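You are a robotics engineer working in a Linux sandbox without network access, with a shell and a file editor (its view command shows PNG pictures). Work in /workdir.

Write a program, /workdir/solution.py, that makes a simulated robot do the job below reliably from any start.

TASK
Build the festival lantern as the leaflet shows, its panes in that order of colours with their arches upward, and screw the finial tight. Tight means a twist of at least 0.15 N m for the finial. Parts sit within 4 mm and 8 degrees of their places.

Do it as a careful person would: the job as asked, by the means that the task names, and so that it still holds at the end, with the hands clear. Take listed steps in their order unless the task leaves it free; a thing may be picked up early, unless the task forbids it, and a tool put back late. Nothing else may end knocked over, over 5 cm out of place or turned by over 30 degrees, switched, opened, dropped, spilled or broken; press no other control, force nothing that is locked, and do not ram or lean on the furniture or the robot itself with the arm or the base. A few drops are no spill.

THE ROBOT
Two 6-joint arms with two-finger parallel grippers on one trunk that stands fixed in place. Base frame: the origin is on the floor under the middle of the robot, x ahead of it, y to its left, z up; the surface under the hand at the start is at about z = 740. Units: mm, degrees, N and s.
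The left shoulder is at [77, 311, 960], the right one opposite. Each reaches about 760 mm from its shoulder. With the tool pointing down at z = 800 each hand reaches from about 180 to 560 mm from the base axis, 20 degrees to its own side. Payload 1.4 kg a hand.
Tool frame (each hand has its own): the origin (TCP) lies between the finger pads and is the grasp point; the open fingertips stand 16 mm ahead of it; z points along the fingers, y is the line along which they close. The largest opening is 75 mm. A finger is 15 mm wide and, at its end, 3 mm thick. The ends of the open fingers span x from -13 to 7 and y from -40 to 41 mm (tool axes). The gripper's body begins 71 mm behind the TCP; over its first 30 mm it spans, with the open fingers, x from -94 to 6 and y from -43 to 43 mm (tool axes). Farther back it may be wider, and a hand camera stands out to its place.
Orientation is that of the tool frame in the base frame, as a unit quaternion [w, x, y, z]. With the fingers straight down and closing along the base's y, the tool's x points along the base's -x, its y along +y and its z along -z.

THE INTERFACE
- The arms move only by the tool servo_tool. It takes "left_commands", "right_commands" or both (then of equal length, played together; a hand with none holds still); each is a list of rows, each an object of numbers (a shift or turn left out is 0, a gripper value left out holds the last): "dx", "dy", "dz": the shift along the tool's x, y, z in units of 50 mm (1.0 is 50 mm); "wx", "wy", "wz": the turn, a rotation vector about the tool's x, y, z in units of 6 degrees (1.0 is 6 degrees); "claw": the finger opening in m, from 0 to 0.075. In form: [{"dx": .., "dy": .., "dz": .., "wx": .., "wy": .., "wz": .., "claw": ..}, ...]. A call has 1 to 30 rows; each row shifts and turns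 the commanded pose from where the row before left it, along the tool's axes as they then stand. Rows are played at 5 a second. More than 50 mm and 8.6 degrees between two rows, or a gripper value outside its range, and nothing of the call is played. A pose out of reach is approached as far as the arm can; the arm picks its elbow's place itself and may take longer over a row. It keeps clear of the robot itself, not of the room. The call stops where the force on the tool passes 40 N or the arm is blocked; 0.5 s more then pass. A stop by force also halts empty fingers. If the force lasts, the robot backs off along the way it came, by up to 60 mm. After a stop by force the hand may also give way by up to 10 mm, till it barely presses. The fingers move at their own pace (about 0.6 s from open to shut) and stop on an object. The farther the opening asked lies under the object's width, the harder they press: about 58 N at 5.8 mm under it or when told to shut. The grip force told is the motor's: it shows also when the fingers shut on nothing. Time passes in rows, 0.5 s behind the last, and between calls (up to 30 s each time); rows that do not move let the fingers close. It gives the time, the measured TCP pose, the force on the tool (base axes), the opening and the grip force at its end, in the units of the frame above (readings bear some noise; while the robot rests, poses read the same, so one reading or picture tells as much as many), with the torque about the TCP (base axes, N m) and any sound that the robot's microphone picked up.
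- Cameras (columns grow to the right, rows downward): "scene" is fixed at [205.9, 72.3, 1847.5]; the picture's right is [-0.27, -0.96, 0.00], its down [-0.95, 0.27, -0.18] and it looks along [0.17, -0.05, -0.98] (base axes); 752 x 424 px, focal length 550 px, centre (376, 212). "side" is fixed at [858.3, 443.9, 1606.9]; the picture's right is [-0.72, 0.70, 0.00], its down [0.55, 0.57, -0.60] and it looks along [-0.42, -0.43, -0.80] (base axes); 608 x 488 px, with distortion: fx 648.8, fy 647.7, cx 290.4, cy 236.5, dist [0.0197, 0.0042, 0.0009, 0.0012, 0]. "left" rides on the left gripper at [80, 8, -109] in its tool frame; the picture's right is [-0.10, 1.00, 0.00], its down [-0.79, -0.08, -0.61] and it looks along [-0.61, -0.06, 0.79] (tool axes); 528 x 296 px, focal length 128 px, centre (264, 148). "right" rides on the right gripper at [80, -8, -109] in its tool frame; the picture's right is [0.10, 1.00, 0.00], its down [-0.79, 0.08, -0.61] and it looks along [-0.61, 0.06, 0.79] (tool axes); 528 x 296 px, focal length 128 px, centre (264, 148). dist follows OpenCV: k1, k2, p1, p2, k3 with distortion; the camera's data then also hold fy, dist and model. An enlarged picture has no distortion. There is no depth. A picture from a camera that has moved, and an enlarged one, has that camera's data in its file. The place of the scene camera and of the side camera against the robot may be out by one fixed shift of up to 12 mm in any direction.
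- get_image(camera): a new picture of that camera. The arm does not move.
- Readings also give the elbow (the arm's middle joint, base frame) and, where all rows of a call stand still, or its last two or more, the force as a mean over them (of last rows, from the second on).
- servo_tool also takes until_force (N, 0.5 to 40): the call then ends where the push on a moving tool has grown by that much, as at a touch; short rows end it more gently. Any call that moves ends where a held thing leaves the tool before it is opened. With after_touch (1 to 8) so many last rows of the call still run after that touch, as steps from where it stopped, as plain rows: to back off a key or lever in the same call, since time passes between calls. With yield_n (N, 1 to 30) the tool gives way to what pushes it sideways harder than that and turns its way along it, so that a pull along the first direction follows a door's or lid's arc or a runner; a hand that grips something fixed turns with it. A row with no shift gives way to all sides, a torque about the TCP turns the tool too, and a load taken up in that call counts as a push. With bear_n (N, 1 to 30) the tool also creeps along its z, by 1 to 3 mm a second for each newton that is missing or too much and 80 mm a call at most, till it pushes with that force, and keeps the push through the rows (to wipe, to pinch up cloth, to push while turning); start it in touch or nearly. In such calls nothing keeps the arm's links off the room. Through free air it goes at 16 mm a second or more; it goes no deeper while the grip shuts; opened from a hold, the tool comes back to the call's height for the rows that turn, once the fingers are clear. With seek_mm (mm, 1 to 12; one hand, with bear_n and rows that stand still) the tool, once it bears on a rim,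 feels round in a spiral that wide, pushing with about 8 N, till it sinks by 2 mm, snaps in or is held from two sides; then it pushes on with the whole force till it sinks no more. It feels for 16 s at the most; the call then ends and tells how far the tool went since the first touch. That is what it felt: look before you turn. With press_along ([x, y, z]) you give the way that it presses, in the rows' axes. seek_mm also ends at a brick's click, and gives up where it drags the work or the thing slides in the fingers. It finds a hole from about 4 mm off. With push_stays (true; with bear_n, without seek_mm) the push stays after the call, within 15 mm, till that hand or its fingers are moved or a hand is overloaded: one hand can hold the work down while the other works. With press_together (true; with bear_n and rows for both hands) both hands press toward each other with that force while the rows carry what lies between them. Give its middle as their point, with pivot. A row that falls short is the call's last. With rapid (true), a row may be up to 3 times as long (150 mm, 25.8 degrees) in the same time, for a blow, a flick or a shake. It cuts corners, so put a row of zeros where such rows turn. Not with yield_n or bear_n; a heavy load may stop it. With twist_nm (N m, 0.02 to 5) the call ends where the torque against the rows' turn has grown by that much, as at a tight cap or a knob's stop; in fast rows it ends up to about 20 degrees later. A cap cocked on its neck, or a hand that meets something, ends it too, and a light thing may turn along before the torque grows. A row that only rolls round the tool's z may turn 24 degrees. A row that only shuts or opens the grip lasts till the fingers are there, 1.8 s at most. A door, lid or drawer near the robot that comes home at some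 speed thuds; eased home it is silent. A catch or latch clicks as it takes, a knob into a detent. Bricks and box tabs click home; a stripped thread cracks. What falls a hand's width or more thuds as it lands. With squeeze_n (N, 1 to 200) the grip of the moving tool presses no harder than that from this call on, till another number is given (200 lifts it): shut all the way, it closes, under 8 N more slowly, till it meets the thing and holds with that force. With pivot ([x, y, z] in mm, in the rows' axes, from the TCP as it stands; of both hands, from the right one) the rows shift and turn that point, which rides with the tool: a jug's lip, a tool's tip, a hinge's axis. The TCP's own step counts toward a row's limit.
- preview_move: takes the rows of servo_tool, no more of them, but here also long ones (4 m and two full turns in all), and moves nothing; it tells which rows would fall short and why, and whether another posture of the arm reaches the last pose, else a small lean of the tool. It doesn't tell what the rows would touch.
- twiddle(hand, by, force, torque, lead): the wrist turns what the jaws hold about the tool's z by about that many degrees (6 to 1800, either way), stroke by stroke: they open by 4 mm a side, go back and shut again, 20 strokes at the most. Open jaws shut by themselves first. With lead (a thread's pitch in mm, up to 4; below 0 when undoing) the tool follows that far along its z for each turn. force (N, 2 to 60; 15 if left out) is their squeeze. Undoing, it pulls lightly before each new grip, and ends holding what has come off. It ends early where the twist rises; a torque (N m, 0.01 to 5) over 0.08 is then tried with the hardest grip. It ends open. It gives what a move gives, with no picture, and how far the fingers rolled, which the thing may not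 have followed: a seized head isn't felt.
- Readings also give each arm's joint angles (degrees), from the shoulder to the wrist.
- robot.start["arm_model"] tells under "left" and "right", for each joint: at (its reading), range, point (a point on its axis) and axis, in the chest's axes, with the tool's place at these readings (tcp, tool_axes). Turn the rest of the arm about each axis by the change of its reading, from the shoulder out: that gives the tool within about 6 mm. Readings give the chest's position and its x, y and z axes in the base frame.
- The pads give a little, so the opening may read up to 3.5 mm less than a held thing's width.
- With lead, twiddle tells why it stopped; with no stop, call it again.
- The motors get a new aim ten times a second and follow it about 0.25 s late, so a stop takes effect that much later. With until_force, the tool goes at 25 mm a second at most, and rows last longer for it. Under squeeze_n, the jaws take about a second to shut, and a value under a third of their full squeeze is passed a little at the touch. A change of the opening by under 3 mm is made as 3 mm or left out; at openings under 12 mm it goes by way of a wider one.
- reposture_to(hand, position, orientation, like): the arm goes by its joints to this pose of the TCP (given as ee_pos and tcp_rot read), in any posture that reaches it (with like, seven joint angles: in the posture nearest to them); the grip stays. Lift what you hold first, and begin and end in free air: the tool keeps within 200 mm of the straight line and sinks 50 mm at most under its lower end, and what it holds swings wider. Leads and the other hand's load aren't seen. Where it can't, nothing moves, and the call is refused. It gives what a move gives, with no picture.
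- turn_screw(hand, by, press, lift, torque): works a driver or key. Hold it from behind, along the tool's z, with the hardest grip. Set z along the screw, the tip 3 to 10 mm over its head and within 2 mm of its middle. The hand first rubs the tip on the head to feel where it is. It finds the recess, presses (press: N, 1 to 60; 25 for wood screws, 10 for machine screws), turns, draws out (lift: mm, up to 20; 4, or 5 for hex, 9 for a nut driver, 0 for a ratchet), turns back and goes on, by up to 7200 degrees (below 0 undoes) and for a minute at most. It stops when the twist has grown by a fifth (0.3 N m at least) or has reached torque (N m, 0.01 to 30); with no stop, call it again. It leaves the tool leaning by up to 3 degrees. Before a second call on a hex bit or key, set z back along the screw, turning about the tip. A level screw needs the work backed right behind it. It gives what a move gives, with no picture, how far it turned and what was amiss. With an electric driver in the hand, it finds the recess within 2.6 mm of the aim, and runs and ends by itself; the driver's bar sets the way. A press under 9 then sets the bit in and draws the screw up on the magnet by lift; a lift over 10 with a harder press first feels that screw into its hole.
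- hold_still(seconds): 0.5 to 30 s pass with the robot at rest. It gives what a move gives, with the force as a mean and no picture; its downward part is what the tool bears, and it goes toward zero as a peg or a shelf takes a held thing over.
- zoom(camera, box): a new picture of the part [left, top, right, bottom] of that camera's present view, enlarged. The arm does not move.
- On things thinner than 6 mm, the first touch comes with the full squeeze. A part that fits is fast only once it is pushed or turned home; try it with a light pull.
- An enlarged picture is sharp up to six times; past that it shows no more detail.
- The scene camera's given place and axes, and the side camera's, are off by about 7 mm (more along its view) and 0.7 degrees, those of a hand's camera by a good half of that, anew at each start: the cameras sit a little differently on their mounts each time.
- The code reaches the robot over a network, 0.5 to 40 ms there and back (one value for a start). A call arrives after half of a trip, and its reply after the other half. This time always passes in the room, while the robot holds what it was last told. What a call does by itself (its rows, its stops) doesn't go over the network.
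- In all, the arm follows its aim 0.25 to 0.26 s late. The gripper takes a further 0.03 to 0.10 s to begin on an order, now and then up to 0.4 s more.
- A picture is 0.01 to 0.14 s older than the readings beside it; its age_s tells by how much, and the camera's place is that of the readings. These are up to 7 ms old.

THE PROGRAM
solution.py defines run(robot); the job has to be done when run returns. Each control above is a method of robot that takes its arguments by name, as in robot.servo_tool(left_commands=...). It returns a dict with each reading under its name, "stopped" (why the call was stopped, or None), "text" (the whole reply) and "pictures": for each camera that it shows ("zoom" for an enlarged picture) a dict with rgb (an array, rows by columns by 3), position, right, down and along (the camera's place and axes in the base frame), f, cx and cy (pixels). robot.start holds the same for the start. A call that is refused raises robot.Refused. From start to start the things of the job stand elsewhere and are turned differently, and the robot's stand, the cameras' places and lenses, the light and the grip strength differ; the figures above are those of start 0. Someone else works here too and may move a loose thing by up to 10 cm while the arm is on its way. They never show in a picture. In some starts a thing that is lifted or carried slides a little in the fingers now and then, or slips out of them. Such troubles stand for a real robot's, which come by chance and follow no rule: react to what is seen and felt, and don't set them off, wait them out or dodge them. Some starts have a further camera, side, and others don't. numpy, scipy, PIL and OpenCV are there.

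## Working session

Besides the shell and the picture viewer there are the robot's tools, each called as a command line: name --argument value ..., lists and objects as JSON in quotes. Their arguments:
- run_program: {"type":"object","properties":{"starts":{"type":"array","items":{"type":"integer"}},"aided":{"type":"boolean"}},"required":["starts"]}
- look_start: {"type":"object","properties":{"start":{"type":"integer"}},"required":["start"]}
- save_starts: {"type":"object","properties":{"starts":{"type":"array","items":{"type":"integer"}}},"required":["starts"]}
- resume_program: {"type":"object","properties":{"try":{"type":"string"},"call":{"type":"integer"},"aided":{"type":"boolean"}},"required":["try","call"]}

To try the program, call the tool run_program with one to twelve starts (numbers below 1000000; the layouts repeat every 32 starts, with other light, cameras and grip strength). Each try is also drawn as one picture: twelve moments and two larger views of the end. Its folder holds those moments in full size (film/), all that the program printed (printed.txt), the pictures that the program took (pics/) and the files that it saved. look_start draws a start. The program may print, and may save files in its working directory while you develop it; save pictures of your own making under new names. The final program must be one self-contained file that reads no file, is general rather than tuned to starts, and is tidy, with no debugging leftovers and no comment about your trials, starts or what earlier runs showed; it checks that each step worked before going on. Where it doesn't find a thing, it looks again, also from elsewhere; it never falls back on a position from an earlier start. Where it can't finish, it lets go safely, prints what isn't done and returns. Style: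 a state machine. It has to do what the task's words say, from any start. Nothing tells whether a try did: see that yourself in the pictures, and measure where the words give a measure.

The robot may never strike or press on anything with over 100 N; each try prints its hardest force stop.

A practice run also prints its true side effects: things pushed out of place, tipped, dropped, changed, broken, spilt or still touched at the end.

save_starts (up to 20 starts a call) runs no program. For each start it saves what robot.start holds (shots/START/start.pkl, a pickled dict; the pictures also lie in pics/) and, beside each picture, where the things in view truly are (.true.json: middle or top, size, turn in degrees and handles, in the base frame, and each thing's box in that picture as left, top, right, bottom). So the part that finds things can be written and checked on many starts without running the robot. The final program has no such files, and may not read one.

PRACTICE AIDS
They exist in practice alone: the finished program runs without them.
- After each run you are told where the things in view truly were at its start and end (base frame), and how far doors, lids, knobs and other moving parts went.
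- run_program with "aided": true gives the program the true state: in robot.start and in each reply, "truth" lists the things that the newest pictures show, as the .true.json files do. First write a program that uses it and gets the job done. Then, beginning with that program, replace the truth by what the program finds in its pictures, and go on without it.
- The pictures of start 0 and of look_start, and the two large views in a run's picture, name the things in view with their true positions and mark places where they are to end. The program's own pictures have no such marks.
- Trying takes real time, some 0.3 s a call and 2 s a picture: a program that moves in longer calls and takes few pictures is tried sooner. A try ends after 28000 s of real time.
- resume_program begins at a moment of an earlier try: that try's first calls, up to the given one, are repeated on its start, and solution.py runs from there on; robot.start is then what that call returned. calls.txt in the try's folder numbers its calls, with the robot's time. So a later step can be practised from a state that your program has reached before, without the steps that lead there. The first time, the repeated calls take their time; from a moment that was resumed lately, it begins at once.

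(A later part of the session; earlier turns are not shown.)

```bash
cd /workdir && sed -n 421,802p src/k_job.py
```

```text
        arm, part, grip, self.hold = self.take.arm, self.part, self.take.grip, None
        self.employ(arm)
        near = arm.joints_for(shifted(self.take.tool, self.take.back))
        above = raised(arm, near, 40)
        self.travel(arm, near if above is None else above, self.take.opening)
        self.sight(part, 5 if part.steady else 3)
        take = self.take = self.restance(self.take, self.source(part))
        self.travel(arm, arm.joints_for(shifted(take.tool, take.back)))
        hold = take.offset @ grip.T
        self.sight(part, 1.5)
        for _ in range(6):
            arm.glide(part.world @ hold)
            self.sight(part, 1)
            off = to_step(inverse(part.world @ hold) @ arm.tool.T)
            if abs(off[1]) < 0.8 and norm(off[:3]) < 1.8:
                break
        if grip.scrape:
            arm.glide(shifted(part.world @ hold, -2.5 * UP), 4, False)
        arm.shut(grip.squeeze)
        if not arm.grips(grip.width):
            arm.open(take.opening)
            arm.withdraw(take.back)
            raise Setback(f'the fingers have missed the {part.name}')
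        self.unbook(part)
        part.T = part.T @ take.offset
        part.attach(arm.tool)
        part.T = part.pinched(part.T, inverse(grip.T))
        arm.load, part.perched = part, False
        start = arm.tool.T
        for shift in take.way:
            arm.glide(shifted(start, shift), 5, shift is take.way[-1])
        self.watch()
        return State.CARRY

    def carry(self):
        put = self.put = self.restance(self.put, self.put.spot, self.holding())
        self.travel(self.arm, self.arm.joints_for(shifted(put.tool, put.way[-1])))
        if put.spot.parent:
            self.post_witness()
        self.watch()
        return State.FIT

    def fit(self):
        put, mouth = self.put, self.put.spot.mouth
        trial, leans = max(mouth - 4, 0), put.home.any()
        if put.spot.slot:
            self.steer(put.way[-1], 1.0)
        for _ in range(6):
            aside = next(self.asides) if mouth else 0
            sight = unit((self.part.world - self.arm.eye.body.world)[:3, 3] * [1, 1, 0])
            self.steer(put.way[0] + aside * sight, 0.9 if put.spot.parent or mouth else 3)
            if not mouth:
                break
            if leans:
                self.arm.shut(self.LOOSE_HOLD)
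            self.bring(trial * UP + aside * sight, False)
            if self.lift() < (trial + mouth) / 2 + 0.4:
                break
        else:
            self.misfits += 1
            raise Setback(f'the {self.part.name} does not go in')
        if leans:
            self.bring(put.home + 5 * UP, False)
        for _ in range(2):
            if self.part.name == 'pillar' and mouth:
                self.bring(-0.7 * UP, False, self.SEAT_PUSH)
            else:
                self.bring(put.home - 1.8 * UP * (put.seat[2, 3] < 50), False)
            if leans or not mouth or self.lift() < 2.8:
                return State.RELEASE
        self.misfits += 1
        raise Setback(f'the {self.part.name} does not go home')

    def straighten(self):
        """Stands a seated pillar upright, for one that is let go leaning rocks and may jump from its socket."""
        arm, part, seat = self.arm, self.part, self.put.seat[:3, 3]
        for k in range(7):
            held = carry(part.world, 70 * UP)
            part.attach(None)
            part.T = pose(seat, swing_onto(part.T[:3, 2], held - seat) @ part.T[:3, :3])
            self.observe(arm, part.centre, part.radius + 10, {part: part.doubt((0.25, 0.25, 0.15), 2, 0.1, np.zeros(3))}, wobble=2)
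            away = unit((seat - arm.eye.body.world[:3, 3]) * [1, 1, 0])
            axis, rotation = unit(part.T[:3, 2] + self.SEEMING_LEAN * away), part.T[:3, :3]
            part.attach(arm.tool)
            if angle_between(axis, UP) < 0.4 + 0.07 * k:
                break
            arm.glide(pose(seat - 0.7 * UP, swing_onto(axis, UP) @ rotation) @ inverse(part.T), 4, False, self.SEAT_PUSH)

    def sway(self):
        """How far the roof stands off the middle of the base."""
        ring = next(part for part in self.room.parts if part.name == 'ring')
        return (ring.world - self.room.base.world)[:3, 3] * [1, 1, 0]

    def unsway(self):
        """Moves the hand till it no longer holds the roof aside, which makes the pillars lean."""
        for _ in range(5):
            if norm(self.sway()) < 1.8:
                break
            self.arm.glide(shifted(self.arm.tool.T, -self.sway()), 4, False)
            self.watch(2) if self.arm.load else self.watch_roof()

    def release(self):
        arm, part, put = self.arm, self.part, self.put
        if part.name == 'finial' and put.spot is self.step.spot:
            return State.THREAD
        if part.name == 'pillar' and put.spot.mouth:
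            self.straighten()
        if put.seat[2, 3] > 50:
            self.unsway()
        arm.load = None
        part.attach(None)
        part.T = put.spot.nearest(part)
        arm.open(put.opening)
        arm.withdraw(put.back)
        return State.CHECK

    def check(self):
        part, spot = self.part, self.put.spot
        self.setbacks += 0.5 * (spot is not self.step.spot)
        if not spot.mouth:
            return State.EXAMINE
        views, match = self.observe(self.arm, part.centre, part.radius + 20, {part: part.doubt((1, 1, 2), 4)}, wobble=3)
        if not (borne_out(part, match, views[1:], self.scene(part)) and spot.holds(part)):
            part.T = spot.world
            self.take_stock(views[0])
            raise Setback(f'the {part.name} does not sit in its place')
        self.book(spot)
        return State.CHOOSE

    def stroke(self, angles, push=0.0, free=False):
        """Swings the hand through these angles about the lantern's axis, ending with this push."""
        centre = self.room.base.world[:3, 3] * [1, 1, 0] + self.part.world[2, 3] * UP + self.trim
        way = self.arm.joints_for(np.array([spun(angle, centre) @ self.hold for angle in angles]))
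        self.arm.follow(list(way), free=free, push=push)
        self.angle = angles[-1]

    def swing(self, goal, push=0.0, free=False):
        self.stroke(np.linspace(self.angle, goal, math.ceil(abs(goal - self.angle) / 6 + 0.01) + 1)[1:], push, free)

    def watch_roof(self):
        """Looks at the finial on its stud, and at how the roof is swayed and twisted. Tells whether the finial shows."""
        finial = self.part
        dome, ring = finial.parent, finial.parent.parent
        finial.T = pose(finial.T[2, 3] * UP)
        parts = {finial: finial.doubt((0.3, 0.3, 0.8), 0.5), dome: dome.doubt((0.4, 0.4, 0.1), 0.1),
                 ring: ring.doubt((1.2, 1.2, 0.1), 0.1, 2.5)}
        return self.observe(self.arm, finial.world[:3, 3] - 15 * UP, 60, parts, wobble=2)[1].shows(finial)

    def centre_roof(self):
        """Looks, and trims the hand's way so that it does not hold the roof aside."""
        self.watch_roof()
        self.trim = self.trim - 0.6 * self.sway()

    def twist(self):
        """How far the roof is turned against the base."""
        return wrap(heading(self.part.parent.parent.T[:3, 0]), 60)

    def ease(self):
        """Lets the roof come back to the middle and square, takes the push off and opens the fingers."""
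        for _ in range(6):
            if self.twist() > -2.5:
                break
            self.swing(self.angle + min(5, -self.twist()), self.arm.push)
            self.centre_roof()
        self.trim = np.zeros(3)
        for _ in range(4):
            self.stroke([self.angle] * math.ceil(self.arm.push / 3 + 1))
            self.centre_roof()
            if norm(self.sway()) < 2.2:
                break
        self.arm.open(STROKE_OPENING)
        self.trim = np.zeros(3)

    def thread(self):
        """Starts the thread, in the grip that has brought the finial."""
        arm, part, dome = self.arm, self.part, self.put.spot.parent
        self.park(self.partner(arm))
        self.hold = pose(rotation=swing_onto(part.world[:3, 2], UP) @ part.world[:3, :3]) @ inverse(part.T)
        self.angle, self.trim = 0.0, (dome.world - self.room.base.world)[:3, 3] * [1, 1, 0]
        low, high = swing_range(self.room, arm, self.put.seat[:3, 3], self.hold, self.LIGHT_PUSH)
        self.stroke([0, 0], self.LIGHT_PUSH / 2)
        self.swing(np.clip(low + 60, 0, high), self.LIGHT_PUSH / 2)
        self.swing(low, self.LIGHT_PUSH)
        self.stroke([low] * 2)
        return State.TUG

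    def tug(self):
        """Tries with a light pull whether the finial has caught the thread, for then the dome comes along."""
        def dome_off_its_seat():
            self.observe(arm, dome.centre, 70, {dome: dome.doubt((1, 1, 3), 1)}, True, 2)
            return (dome.world - dome.parent.world @ seated)[:3, 3]

        arm, part, dome = self.arm, self.part, self.put.spot.parent
        self.post_witness()
        self.observe(arm, dome.centre, 70, {dome: dome.doubt((2, 2, 0.1), 0.1), part: part.doubt_in_hand(1.5)}, wobble=3)
        start, seated = arm.tool.T, dome.T
        for pull in (3.5, 6, 9):
            arm.glide(shifted(start, pull * UP), 4, False)
            off = dome_off_its_seat()
            if off[2] > max(2, 0.4 * pull):
                break
            dome.T = seated
        else:
            self.hold, self.misfits = None, self.misfits + 1
            raise Setback('the finial has not caught the thread')
        for _ in range(4):
            arm.glide(shifted(arm.tool.T, -off), 4, False)
            dome.T = seated
            off = dome_off_its_seat()
            if off[2] < 2:
                break
        arm.load, dome.T, self.heights, self.dragged = None, seated, [], False
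        part.attach(dome)
        self.watch_roof()
        self.unsway()
        arm.open(STROKE_OPENING)
        return State.REACH

    def reach(self):
        """Brings the hand that has the longest stroke to the finial."""
        self.step_back()
        arms = [self.arm, self.partner(self.arm)]
        arm, self.hold, *self.ends = best_strokes(self.room, arms, self.part.world[:3, 3], self.FIRM_PUSH)
        self.employ(arm)
        self.park(self.partner(arm))
        self.angle, self.trim = 0.0, np.zeros(3)
        T = pose(self.part.world[:3, 3]) @ self.hold
        self.travel(arm, arm.joints_for(shifted(T, 36 * unit(0.5 * UP - T[:3, 2]))), STROKE_OPENING)
        self.observe(arm, self.part.centre, 60, wobble=3)
        if not self.watch_roof():
            self.part.attach(None)
            raise Setback('the finial is not on its stud')
        arm.glide(pose(self.part.world[:3, 3]) @ self.hold)
        return State.REGRIP

    def step_back(self):
        """Takes the open hand away from the finial."""
        T = self.arm.tool.T
        if norm(T[:3, 3] - self.part.centre) < 30:
            self.arm.withdraw(32 * unit(0.5 * UP - T[:3, 2]))

    def regrip(self):
        arm, part = self.arm, self.part
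        if len(self.heights) > 50:
            return State.GIVE_UP
        self.swing(self.ends[1], free=True)
        for _ in range(4):
            if not self.watch_roof():
                raise Setback('the finial is not to be seen')
            goal = spun(self.angle, part.world[:3, 3]) @ self.hold
            if apart(arm.tool.T, goal)[0] < 1.8:
                break
            arm.glide(goal)
        self.heights.append(part.T[2, 3])
        down = self.dragged and np.mean(self.heights[-2:]) < self.SEATED + 1.5
        stalled = len(self.heights) > 7 and np.mean(self.heights[-7:-4]) - np.mean(self.heights[-3:]) < 0.4
        arm.shut(45 if down or stalled else 25)
        if not arm.grips(self.put.grip.width):
            raise Setback('the fingers have missed the finial')
        return State.TIGHTEN if down or stalled else State.RUN_DOWN

    def run_down(self):
        self.stroke([self.angle] * 2, self.LIGHT_PUSH)
        self.swing(self.ends[0], self.LIGHT_PUSH)
        self.centre_roof()
        self.dragged = self.twist() < -2
        self.ease()
        return State.REGRIP

    def tighten(self):
        arm, torques = self.arm, [0.0]
        for push in np.linspace(0, self.FIRM_PUSH, 4)[1:]:
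            self.stroke([self.angle] * 3, push)
            self.centre_roof()
        while self.angle > self.ends[0] and min(torques[-2:]) < self.TIGHT:
            self.swing(max(self.angle - (12 if torques[-1] < 0.15 else 6), self.ends[0]), self.FIRM_PUSH)
            self.centre_roof()
            torques.append(arm.twist_about(self.part.world[:3, 3]) * (self.twist() < -1.5))
        self.ease()
        if min(torques[-2:]) < self.TIGHT:
            return State.REGRIP
        print(f'The finial is tight: {np.mean(torques[-2:]):.2f} N m.')
        self.step_back()
        self.step.part = self.part
        return State.CHOOSE

    def recover(self):
        arm, part = self.arm, self.part
        if not self.steps:
            return State.SURVEY
        if not arm or not part:
            return State.CHOOSE
        self.room.mishaps.append(arm.tool.T)
        if self.witness and arm.stopped == 'out of reach':
            self.park(self.witness)
        if part.name == 'finial' and part.rides_on(self.room.base):
            arm.follow([arm.joints] * 4, free=False)
            arm.open(STROKE_OPENING)
            return State.REACH
        if arm.load and arm.grips(0, self.put.grip.width - 4.5):
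            self.put = dataclasses.replace(self.put, grip=dataclasses.replace(self.put.grip, width=arm.gap + 1))
            self.misfits += 2
            part.hang_by_its_end()
            self.watch()
        if arm.load and not arm.grips(self.put.grip.width, np.inf):
            arm.load = self.hold = None
            part.attach(None)
            self.robot.hold_still(seconds=2)
            seats = [each.seat for each in (self.put, self.take) if norm((part.T - each.seat)[:2, 3]) < 12]
            part.T = seats[0] if seats else part.resting(part.centre, part.T[:3, :3])
            return State.EXAMINE if seats else State.SEARCH
        if not arm.load:
            return State.EXAMINE
        if self.hold is not None:
            return State.TUG
        off = part.world[:3, 3] - self.put.seat[:3, 3]
        if norm(off[:2]) < 10 + norm(self.put.home) and off[2] < self.put.way[-1][2]:
            start = shifted(arm.tool.T, -off[2] * UP)
            with contextlib.suppress(Setback):
                for shift in self.put.way:
                    arm.glide(shifted(start, shift), 5, False)
        if self.put.home.any():
            arm.shut(self.put.grip.squeeze)
        return State.PLAN

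    def search(self):
        """Looks for the part all over the table."""
        self.locate(self.part, self.overview())
        return State.EXAMINE

    def nudge(self):
        """Pushes a part that no hand can take to where one can."""
        part = self.part
        nudge = None if part.steady else Planner(self.room, self.arms, part).best_nudge()
        if not nudge:
            self.misfits += 1
            if self.misfits % 2 == 0 and not part.steady:   # perhaps something else has been taken for it
                self.blanks = [part.centre] * 2
                return State.SEARCH
            raise Setback(f'no hand can bring the {part.name} to its place')
        arm, start, shift, outcome = nudge
        back = 32 * unit(UP - start[:3, 2])
        self.employ(arm)
        arm.shut(15)
        self.travel(arm, arm.joints_for(shifted(start, back)))
        self.sight(part, 1.5)
        arm.glide(shifted(start, 4 * UP))
        self.observe(arm, part.centre, part.radius + 25)
        arm.glide(start, 4, False)
        arm.glide(shifted(start, shift), 5, False)
        part.T = outcome
        arm.withdraw(back - 5 * unit(shift))
        self.setbacks += 1
        return State.EXAMINE

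    def give_up(self):
        """Sets down what the hand holds."""
        arm = self.arm
        if arm and arm.load:
            planner = Planner(self.room, self.arms, self.part)
            put = next(filter(None, (planner.stance(arm, self.holding(), rest) for rest in planner.rests())), None)
            with contextlib.suppress(Setback):
                if put:
                    self.travel(arm, arm.joints_for(shifted(put.tool, put.way[-1])))
            arm.play([shifted(arm.aim, -10 * k * UP) for k in range(1, 30)], until_force=6)
            arm.load = None
            self.part.attach(None)
        if arm:
            arm.open(min(arm.gap + 14, 75))
            arm.withdraw(30 * unit(UP - arm.tool.T[:3, 2]))
        return State.FINISH

    def finish(self):
        missing = [step.name for step in self.steps if step.part is None] if self.steps else ['the whole lantern']
        print('Not done: ' + ', '.join(missing) if missing else 'The lantern is built.')
        for arm in self.arms:
            self.park(arm)
        return State.END


def run(robot):
    Job(robot).run()
```

```bash
cd /workdir && cat src/e_kit.py && cat src/d_vision.py | sed -n 60,201p
```

```text
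# ---------------------------------------------------------------------------- the kit and the hands

TABLE_Z, TABLE_LOW, TABLE_HIGH = -9.0, (-230.0, -750.0), (420.0, 480.0)
LEAFLET = np.array([(0, -211, 0), (0, 211, 0), (130, 211, 268), (130, -211, 268)], float)   # about the middle of its foot
MAT_LOW, MAT_HIGH = np.array([-200.0, -410.0]), np.array([120.0, 410.0])
FLOOR_Z, RIM_Z = 16.0, 28.0     # the top of the lantern's base, and of its sockets and rails
SOCKET_RADIUS = 66.0
SLOT_RADIUS = SOCKET_RADIUS * math.cos(math.pi / 6)
PILLAR_STANDS = [pose((x, y, 0)) for x in (-100, -25, 50) for y in (145, 200)]
PANE_STANDS = [pose((x, y, 0)) for x in (-100, -25, 50) for y in (272, 352)]
PANE_COLOURS = ('green', 'blue', 'pink')    # as on the leaflet: from the back round to the left, twice


def rail(T, profile, material, faces=()):
    """A bar along y beside a pane's foot, with this profile of (x, z)."""
    return Hull(carry(T, [(x, y, z) for x, z in profile for y in (-22.6, 22.6)]), material, faces)


def fixtures():
    """The table, the board, the lantern's base and the stands."""
    tops = [(UP, 'wood')] + [(polar(1, angle, 0.85), 'wood') for angle in range(0, 360, 60)]
    base = [Hull(hexagon(76.2, 0) + hexagon(76.2, 14.1) + hexagon(74.6, FLOOR_Z), 'wood side', tops),
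            Lathe([(26.4, FLOOR_Z, 'brass side'), (26.4, 20.4, 'brass'), (23.8, 20.4, 'brass side'), (23.8, FLOOR_Z, '')])]
    for angle in range(0, 360, 60):
        base.append(Lathe([(8.5, FLOOR_Z, 'brass side'), (8.5, RIM_Z, 'brass'), (5.8, RIM_Z, 'brass'),
                           (4.8, RIM_Z - 1, 'brass side'), (4.8, FLOOR_Z, '')], polar(SOCKET_RADIUS, angle + 30)))
        for side in (0, 180):
            T = spun(angle + side, polar(SLOT_RADIUS, angle))
            profile = [(2.25, FLOOR_Z), (5.65, FLOOR_Z), (5.65, RIM_Z), (3.65, RIM_Z), (2.25, RIM_Z - 1.4)]
            base.append(rail(T, profile, 'brass side', [(UP, 'brass'), (T[:3, :3] @ [-1, 0, 1], 'brass')]))
    stands = [Lathe([(9.45, 0, 'stand'), (9.45, 11.8, 'stand'), (5, 11.8, 'stand'), (5, 0, '')], T[:3, 3])
              for T in PILLAR_STANDS]
    stands += [rail(T @ spun(side), [(2.4, 0), (5.3, 0), (5.3, 11), (2.4, 11)], 'stand')
               for T in PANE_STANDS for side in (0, 180)]
    return [Body('table', [Hull(box((*TABLE_LOW, -40), (*TABLE_HIGH, TABLE_Z)), 'table')]),
            Body('board', [Hull(box((*MAT_LOW, TABLE_Z), (*MAT_HIGH, 0)), 'board', [(UP, 'mat')])]),
            Body('base', base), Body('stands', stands)]


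def pane_solids(colour):
    arch = [(18, 15.5), (18, 60), (15, 69), (0, 79.5)]
    window = [(x, side * y, z) for x in (-2.05, 2.05) for side in (-1, 1) for y, z in arch]
    return [Hull(box((-2, -23.5, 0), (2, 23.5, 86)), colour, [((1, 0, 0), 'frame'), ((-1, 0, 0), 'frame')]),
            Hull(window, colour)]


SOLIDS = {
    'holder': [Lathe([(0, 0, 'gilt'), (22.5, 0, 'outer gilt'), (23, 0.5, 'outer gilt'), (23, 15.2, 'gilt'), (22.4, 15.8, 'gilt'),
                      (20.4, 15.8, 'gilt'), (19.5, 14.9, 'inner gilt'), (19.5, 8.3, 'gilt'), (0, 8.3, '')])],
    'candle': [Lathe([(0, 0, 'wax'), (19, 0, 'wax'), (19, 29.8, 'wax'), (18.1, 30.7, 'wax'), (1.5, 30.7, 'flame'),
                      (4.5, 38.5, 'flame'), (3.6, 45, 'flame'), (0, 52, '')])],
    'pillar': [Lathe([(0, 0, 'gilt'), (3.4, 0, 'gilt'), (4.5, 2.5, 'gilt'), (4.5, 12, 'wood side'), (7.2, 12, 'wood side'),
                      (7.2, 14.5, 'frame'), (7.2, 19, 'wood side'), (7.2, 83, 'frame'), (7.2, 87.5, 'wood side'),
                      (7.2, 90, 'wood side'), (3.9, 90, 'gilt'), (3.9, 100, 'gilt'), (0.8, 106, 'gilt'), (0, 106, '')])],
    'ring': [Hull(hexagon(71, 0) + hexagon(71, 12), 'wood side', [(UP, 'wood'), (-UP, 'wood')],
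                  [(0, 0, 45.8)] + [(*polar(SOCKET_RADIUS, 30 + 60 * k)[:2], 4.5) for k in range(6)])],
    'dome': [Lathe([(0, 0, 'gilt'), (44, 0, 'gilt'), (44, 7.2, 'gilt'), (52, 7.2, 'gilt'), (52, 10, 'gilt'), (47.6, 10, 'red')]
                   + [(47.6 * math.cos(a), 16 + 36.8 * math.sin(a), 'red') for a in np.linspace(0.02, 1.25, 8)]
                   + [(11.2, 51.9, 'gilt'), (11.2, 54.6, 'gilt'), (8.8, 54.6, 'gilt'), (8.8, 68, 'gilt'),
                      (2.9, 68, 'gilt'), (2.9, 88, 'gilt'), (1.5, 90, 'gilt'), (0, 90, '')])],
    'bead': [Lathe([(3.5, 1.2, 'bead'), (4.8, 0, 'bead'), (9.1, 0, 'bead'), (12.6, 3, 'bead'), (12.6, 11.3, 'bead'),
                    (9.1, 14.3, 'bead'), (4.8, 14.3, 'bead'), (3.5, 13.1, 'finger'), (3.5, 1.2, '')])],
    'finial': [Lathe([(0, 12, 'bore'), (3.3, 12, 'bore'), (3.3, 0, 'gilt'), (10, 0, 'gilt'), (12.75, 2.2, 'gilt'),
                      (12.75, 14, 'gilt'), (6, 20.3, 'gilt'), (0.9, 34, 'gilt'), (0, 34, '')])],
    **{colour: pane_solids(colour) for colour in PANE_COLOURS},
}

PADS = pose((0.8, 0, 12))   # where the fingers take things, in the tool's frame
FINGER = ((16, -5, 6.7, 2.7), (-11.8, -26.1, 7.4, 7.1), (-44.5, -62, 7, 21.2), (-60, -94, 7, 27))  # z, x, x, thickness


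@functools.cache
def hand_solids(gap):
    """The fingers at this opening, the gripper's body and the wrist, in the tool's frame."""
    solids = [Hull(box((-94, -45, -101), (7, 45, -60)), 'finger'), Hull(box((-80, -36, -200), (-10, 36, -101)), 'finger')]
    for side in (1, -1):
        rings = [[(x, side * (gap / 2 + y), z) for x in (low, high) for y in (0, thick)] for z, low, high, thick in FINGER]
        solids += [Hull(a + b, 'finger') for a, b in zip(rings, rings[1:])]
    return solids


CAMERA_SOLIDS = [Hull(box((-12, -12, -27), (12, 12, -3)), 'finger'),     # its case and its stalk, in its own frame
                 Hull(np.r_[box((-6, -10, -21), (6, -10, -9)), box((-6, -85, 20), (6, -85, 32))], 'finger')]
        view.camera = Body('camera', T=self.camera.world)
        return view

    def outline(self, body, spacing):
        """Points along all edges of a body, about spacing pixels apart, and their directions, in its own frame."""
        eye = carry(inverse(body.world), self.camera.world[:3, 3])
        lines = np.concatenate([solid.lines(eye) for solid in body.solids])
        a, along = lines[:, 0] - eye, unit(lines[:, 1] - lines[:, 0])
        start = (a * along).sum(1)
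        far = np.linalg.norm(a - start[:, None] * along, axis=1) + 1e-6
        first = np.arctan2(start, far)
        sweep = np.arctan2(start + np.linalg.norm(lines[:, 1] - lines[:, 0], axis=1), far) - first
        i, share = spread(np.round(sweep * self.f / spacing).astype(int))
        points = [lines[i, 0] + along[i] * (far[i] * np.tan(first[i] + share * sweep[i]) - start[i])[:, None]]
        directions = [along[i]]
        circles = np.concatenate([solid.circles for solid in body.solids])
        size = circles[:, 3] * self.f / np.linalg.norm(circles[:, :3] - eye, axis=1)
        i, share = spread(np.minimum(np.round(2 * math.pi * size / spacing), 200).astype(int))
        cosine, sine = np.cos(2 * math.pi * share), np.sin(2 * math.pi * share)
        points.append(circles[i, :3] + circles[i, 3:] * np.c_[cosine, sine, 0 * sine])
        directions.append(np.c_[-sine, cosine, 0 * sine])
        return np.concatenate(points), np.concatenate(directions)


class Edges:
    """The places where a body's model shows a change of material in a view, and where the picture shows it."""

    REACH = 8

    def __init__(self, view, body, scene, search, spacing):
        self.view, self.body = view, body
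        local, directions = view.outline(body, spacing)
        T, eye = body.world, view.camera.world[:3, 3]
        points = carry(T, local)
        pixels = view.project(points)
        i = np.flatnonzero(view.inside(pixels, 3))
        along = unit(view.project(points[i] + 0.01 * directions[i] @ T[:3, :3].T) - pixels[i])
        normal = along[:, ::-1] * [1, -1]
        depth, sides, _ = view.cast(scene, np.r_[pixels[i] - 0.004 * normal, pixels[i] + 0.004 * normal])
        depth, sides = depth.reshape(2, -1), sides.reshape(2, -1)
        keep = (np.abs(depth.min(0) - np.linalg.norm(points[i] - eye, axis=1)) < 1.2) & DISTINCT[sides[0], sides[1]]
        i, normal, sides = i[keep], normal[keep], sides[:, keep]
        step = max(0.75, search / self.REACH)
        clear = view.cast(scene, np.r_[pixels[i] - 2.6 * step * normal, pixels[i] + 2.6 * step * normal])[1]
        keep = ~DISTINCT[clear.reshape(2, -1), sides].any(0)
        self.index, self.normal, self.sides = i[keep], normal[keep], sides[:, keep]
        self.local, self.found, self.weight = local[self.index], pixels[self.index], np.zeros(len(self.index))
        self.swelling = body.blur * ((self.found - view.project(carry(T, body.solids[0].middle))) * self.normal).sum(1)
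        if len(self.index):
            self.search(step, search)

    def search(self, step, search):
        """Finds the step from the one material to the other across each edge, then its steepest place."""
        half = 3
        offsets = np.arange(-self.REACH - half, self.REACH + half + 1) * step
        colour = self.view.colour(self.found[:, None] + offsets[:, None] * self.normal[:, None])
        votes = vote(colour, self.sides[1][:, None], self.sides[0][:, None])
        count = len(offsets) - 2 * half
        score = sum(votes[:, half + k:half + k + count] - votes[:, half - k:half - k + count] for k in (1, 2, 3)) / 6
        offsets = offsets[half:-half]
        best = (score - 0.25 * (offsets / search) ** 2).argmax(1)
        self.weight = np.clip((score[np.arange(len(best)), best] - 0.25) / 0.4, 0, 1)
        fine = offsets[best, None] + np.linspace(-3, 3, 13) * step
        rgb = self.view.sample(self.found[:, None] + fine[..., None] * self.normal[:, None])
        change = unit(rgb[:, -3:].mean(1) - rgb[:, :3].mean(1))
        slope = np.maximum(np.einsum('nkc,nc->nk', np.diff(rgb, axis=1), change), 0) ** 2 + 1e-9
        offset = (slope * (fine[:, 1:] + fine[:, :-1]) / 2).sum(1) / slope.sum(1)
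        self.found = self.found + offset[:, None] * self.normal

    def misses(self):
        """How far, in pixels, the picture's edges lie from the model's."""
        return ((self.found - self.view.project(carry(self.body.world, self.local))) * self.normal).sum(1)

    def jacobian(self, free):
        """How the model's edges move for steps of the free bodies, each in its own frame."""
        C, points = self.view.camera.world, carry(self.body.world, self.local)
        seen = carry(inverse(C), points)
        pull = np.c_[self.normal, -(self.normal * seen[:, :2]).sum(1) / seen[:, 2]] * self.view.f / seen[:, 2:]
        pull = pull @ C[:3, :3].T
        columns = []
        for body in free:
            sign, T = self.body.rides_on(body) - self.view.camera.rides_on(body), body.world
            lever = np.cross(points - T[:3, 3], pull) * math.pi / 180
            columns.append(sign * np.c_[pull @ T[:3, :3], lever @ T[:3, :3]])
        return np.concatenate(columns, 1)


class Match:
    """Moves some bodies till the models' edges lie on the pictures' edges.

    free maps each body that may move to how far it may be off: six deviations in its own frame, or a covariance.
    """

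    EDGE_NOISE = 1.0

    def __init__(self, views, scene, free, searches, use=None, spacing=5.0):
        self.free = list(free)
        self.start = [body.T.copy() for body in self.free]
        self.prior = np.zeros((6 * len(free), 6 * len(free)))
        for k, doubt in enumerate(free.values()):
            doubt = np.asarray(doubt, float)
            self.prior[6 * k:6 * k + 6, 6 * k:6 * k + 6] = np.linalg.inv(np.diag(doubt ** 2) if doubt.ndim == 1 else doubt)
        self.covariance = np.linalg.inv(self.prior)
        for search in searches:
            self.edges = [Edges(view, body, scene, search, spacing) for view in views for body in use or scene
                          if body.solids and any(body.rides_on(f) != view.camera.rides_on(f) for f in free)]
            self.edges = [edges for edges in self.edges if len(edges.index)]
            for tolerance in (0.5, 0.3, 0.2, 0.2):
                self.improve(max(0.7, tolerance * search), max(1.0, search / 4))

    def improve(self, tolerance, coarseness):
        drift = np.concatenate([to_step(inverse(start) @ body.T) for start, body in zip(self.start, self.free)])
        normal, pull = self.prior.copy(), -self.prior @ drift
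        for edges in self.edges:
            misses, jacobian = edges.misses(), edges.jacobian(self.free)
            weight = edges.weight / (1 + (misses / tolerance) ** 2) ** 2 / (self.EDGE_NOISE * coarseness) ** 2
            terms = np.c_[jacobian, misses]
            sums, size = terms.T @ (terms * weight[:, None]), (weight * edges.swelling) @ terms
            sums -= np.outer(size, size) / (1 + weight @ edges.swelling ** 2)   # a wrong size tells nothing
            normal += sums[:-1, :-1]
            pull += sums[:-1, -1]
        self.covariance = np.linalg.inv(normal)
        for body, step in zip(self.free, (self.covariance @ pull).reshape(-1, 6)):
            body.T = body.T @ from_step(step)

    def doubt(self, body):
        k = 6 * self.free.index(body)
        return self.covariance[k:k + 6, k:k + 6]

    def count(self, body=None):
        """How many edge points (of a body, or of all) ought to show."""
        return sum(len(edges.index) for edges in self.edges if body in (None, edges.body))

    def support(self, body=None, within=1.5):
        """How many edge points (of a body, or of all) the pictures bear out, and what share of them that is."""
        chosen = [edges for edges in self.edges if body in (None, edges.body)]
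        good = sum(float((edges.weight * (np.abs(edges.misses()) < within)).sum()) for edges in chosen)
        return good, good / max(1, self.count(body))

    def shows(self, body):
        count, share = self.support(body)
        return count > 8 and share > 0.42
```

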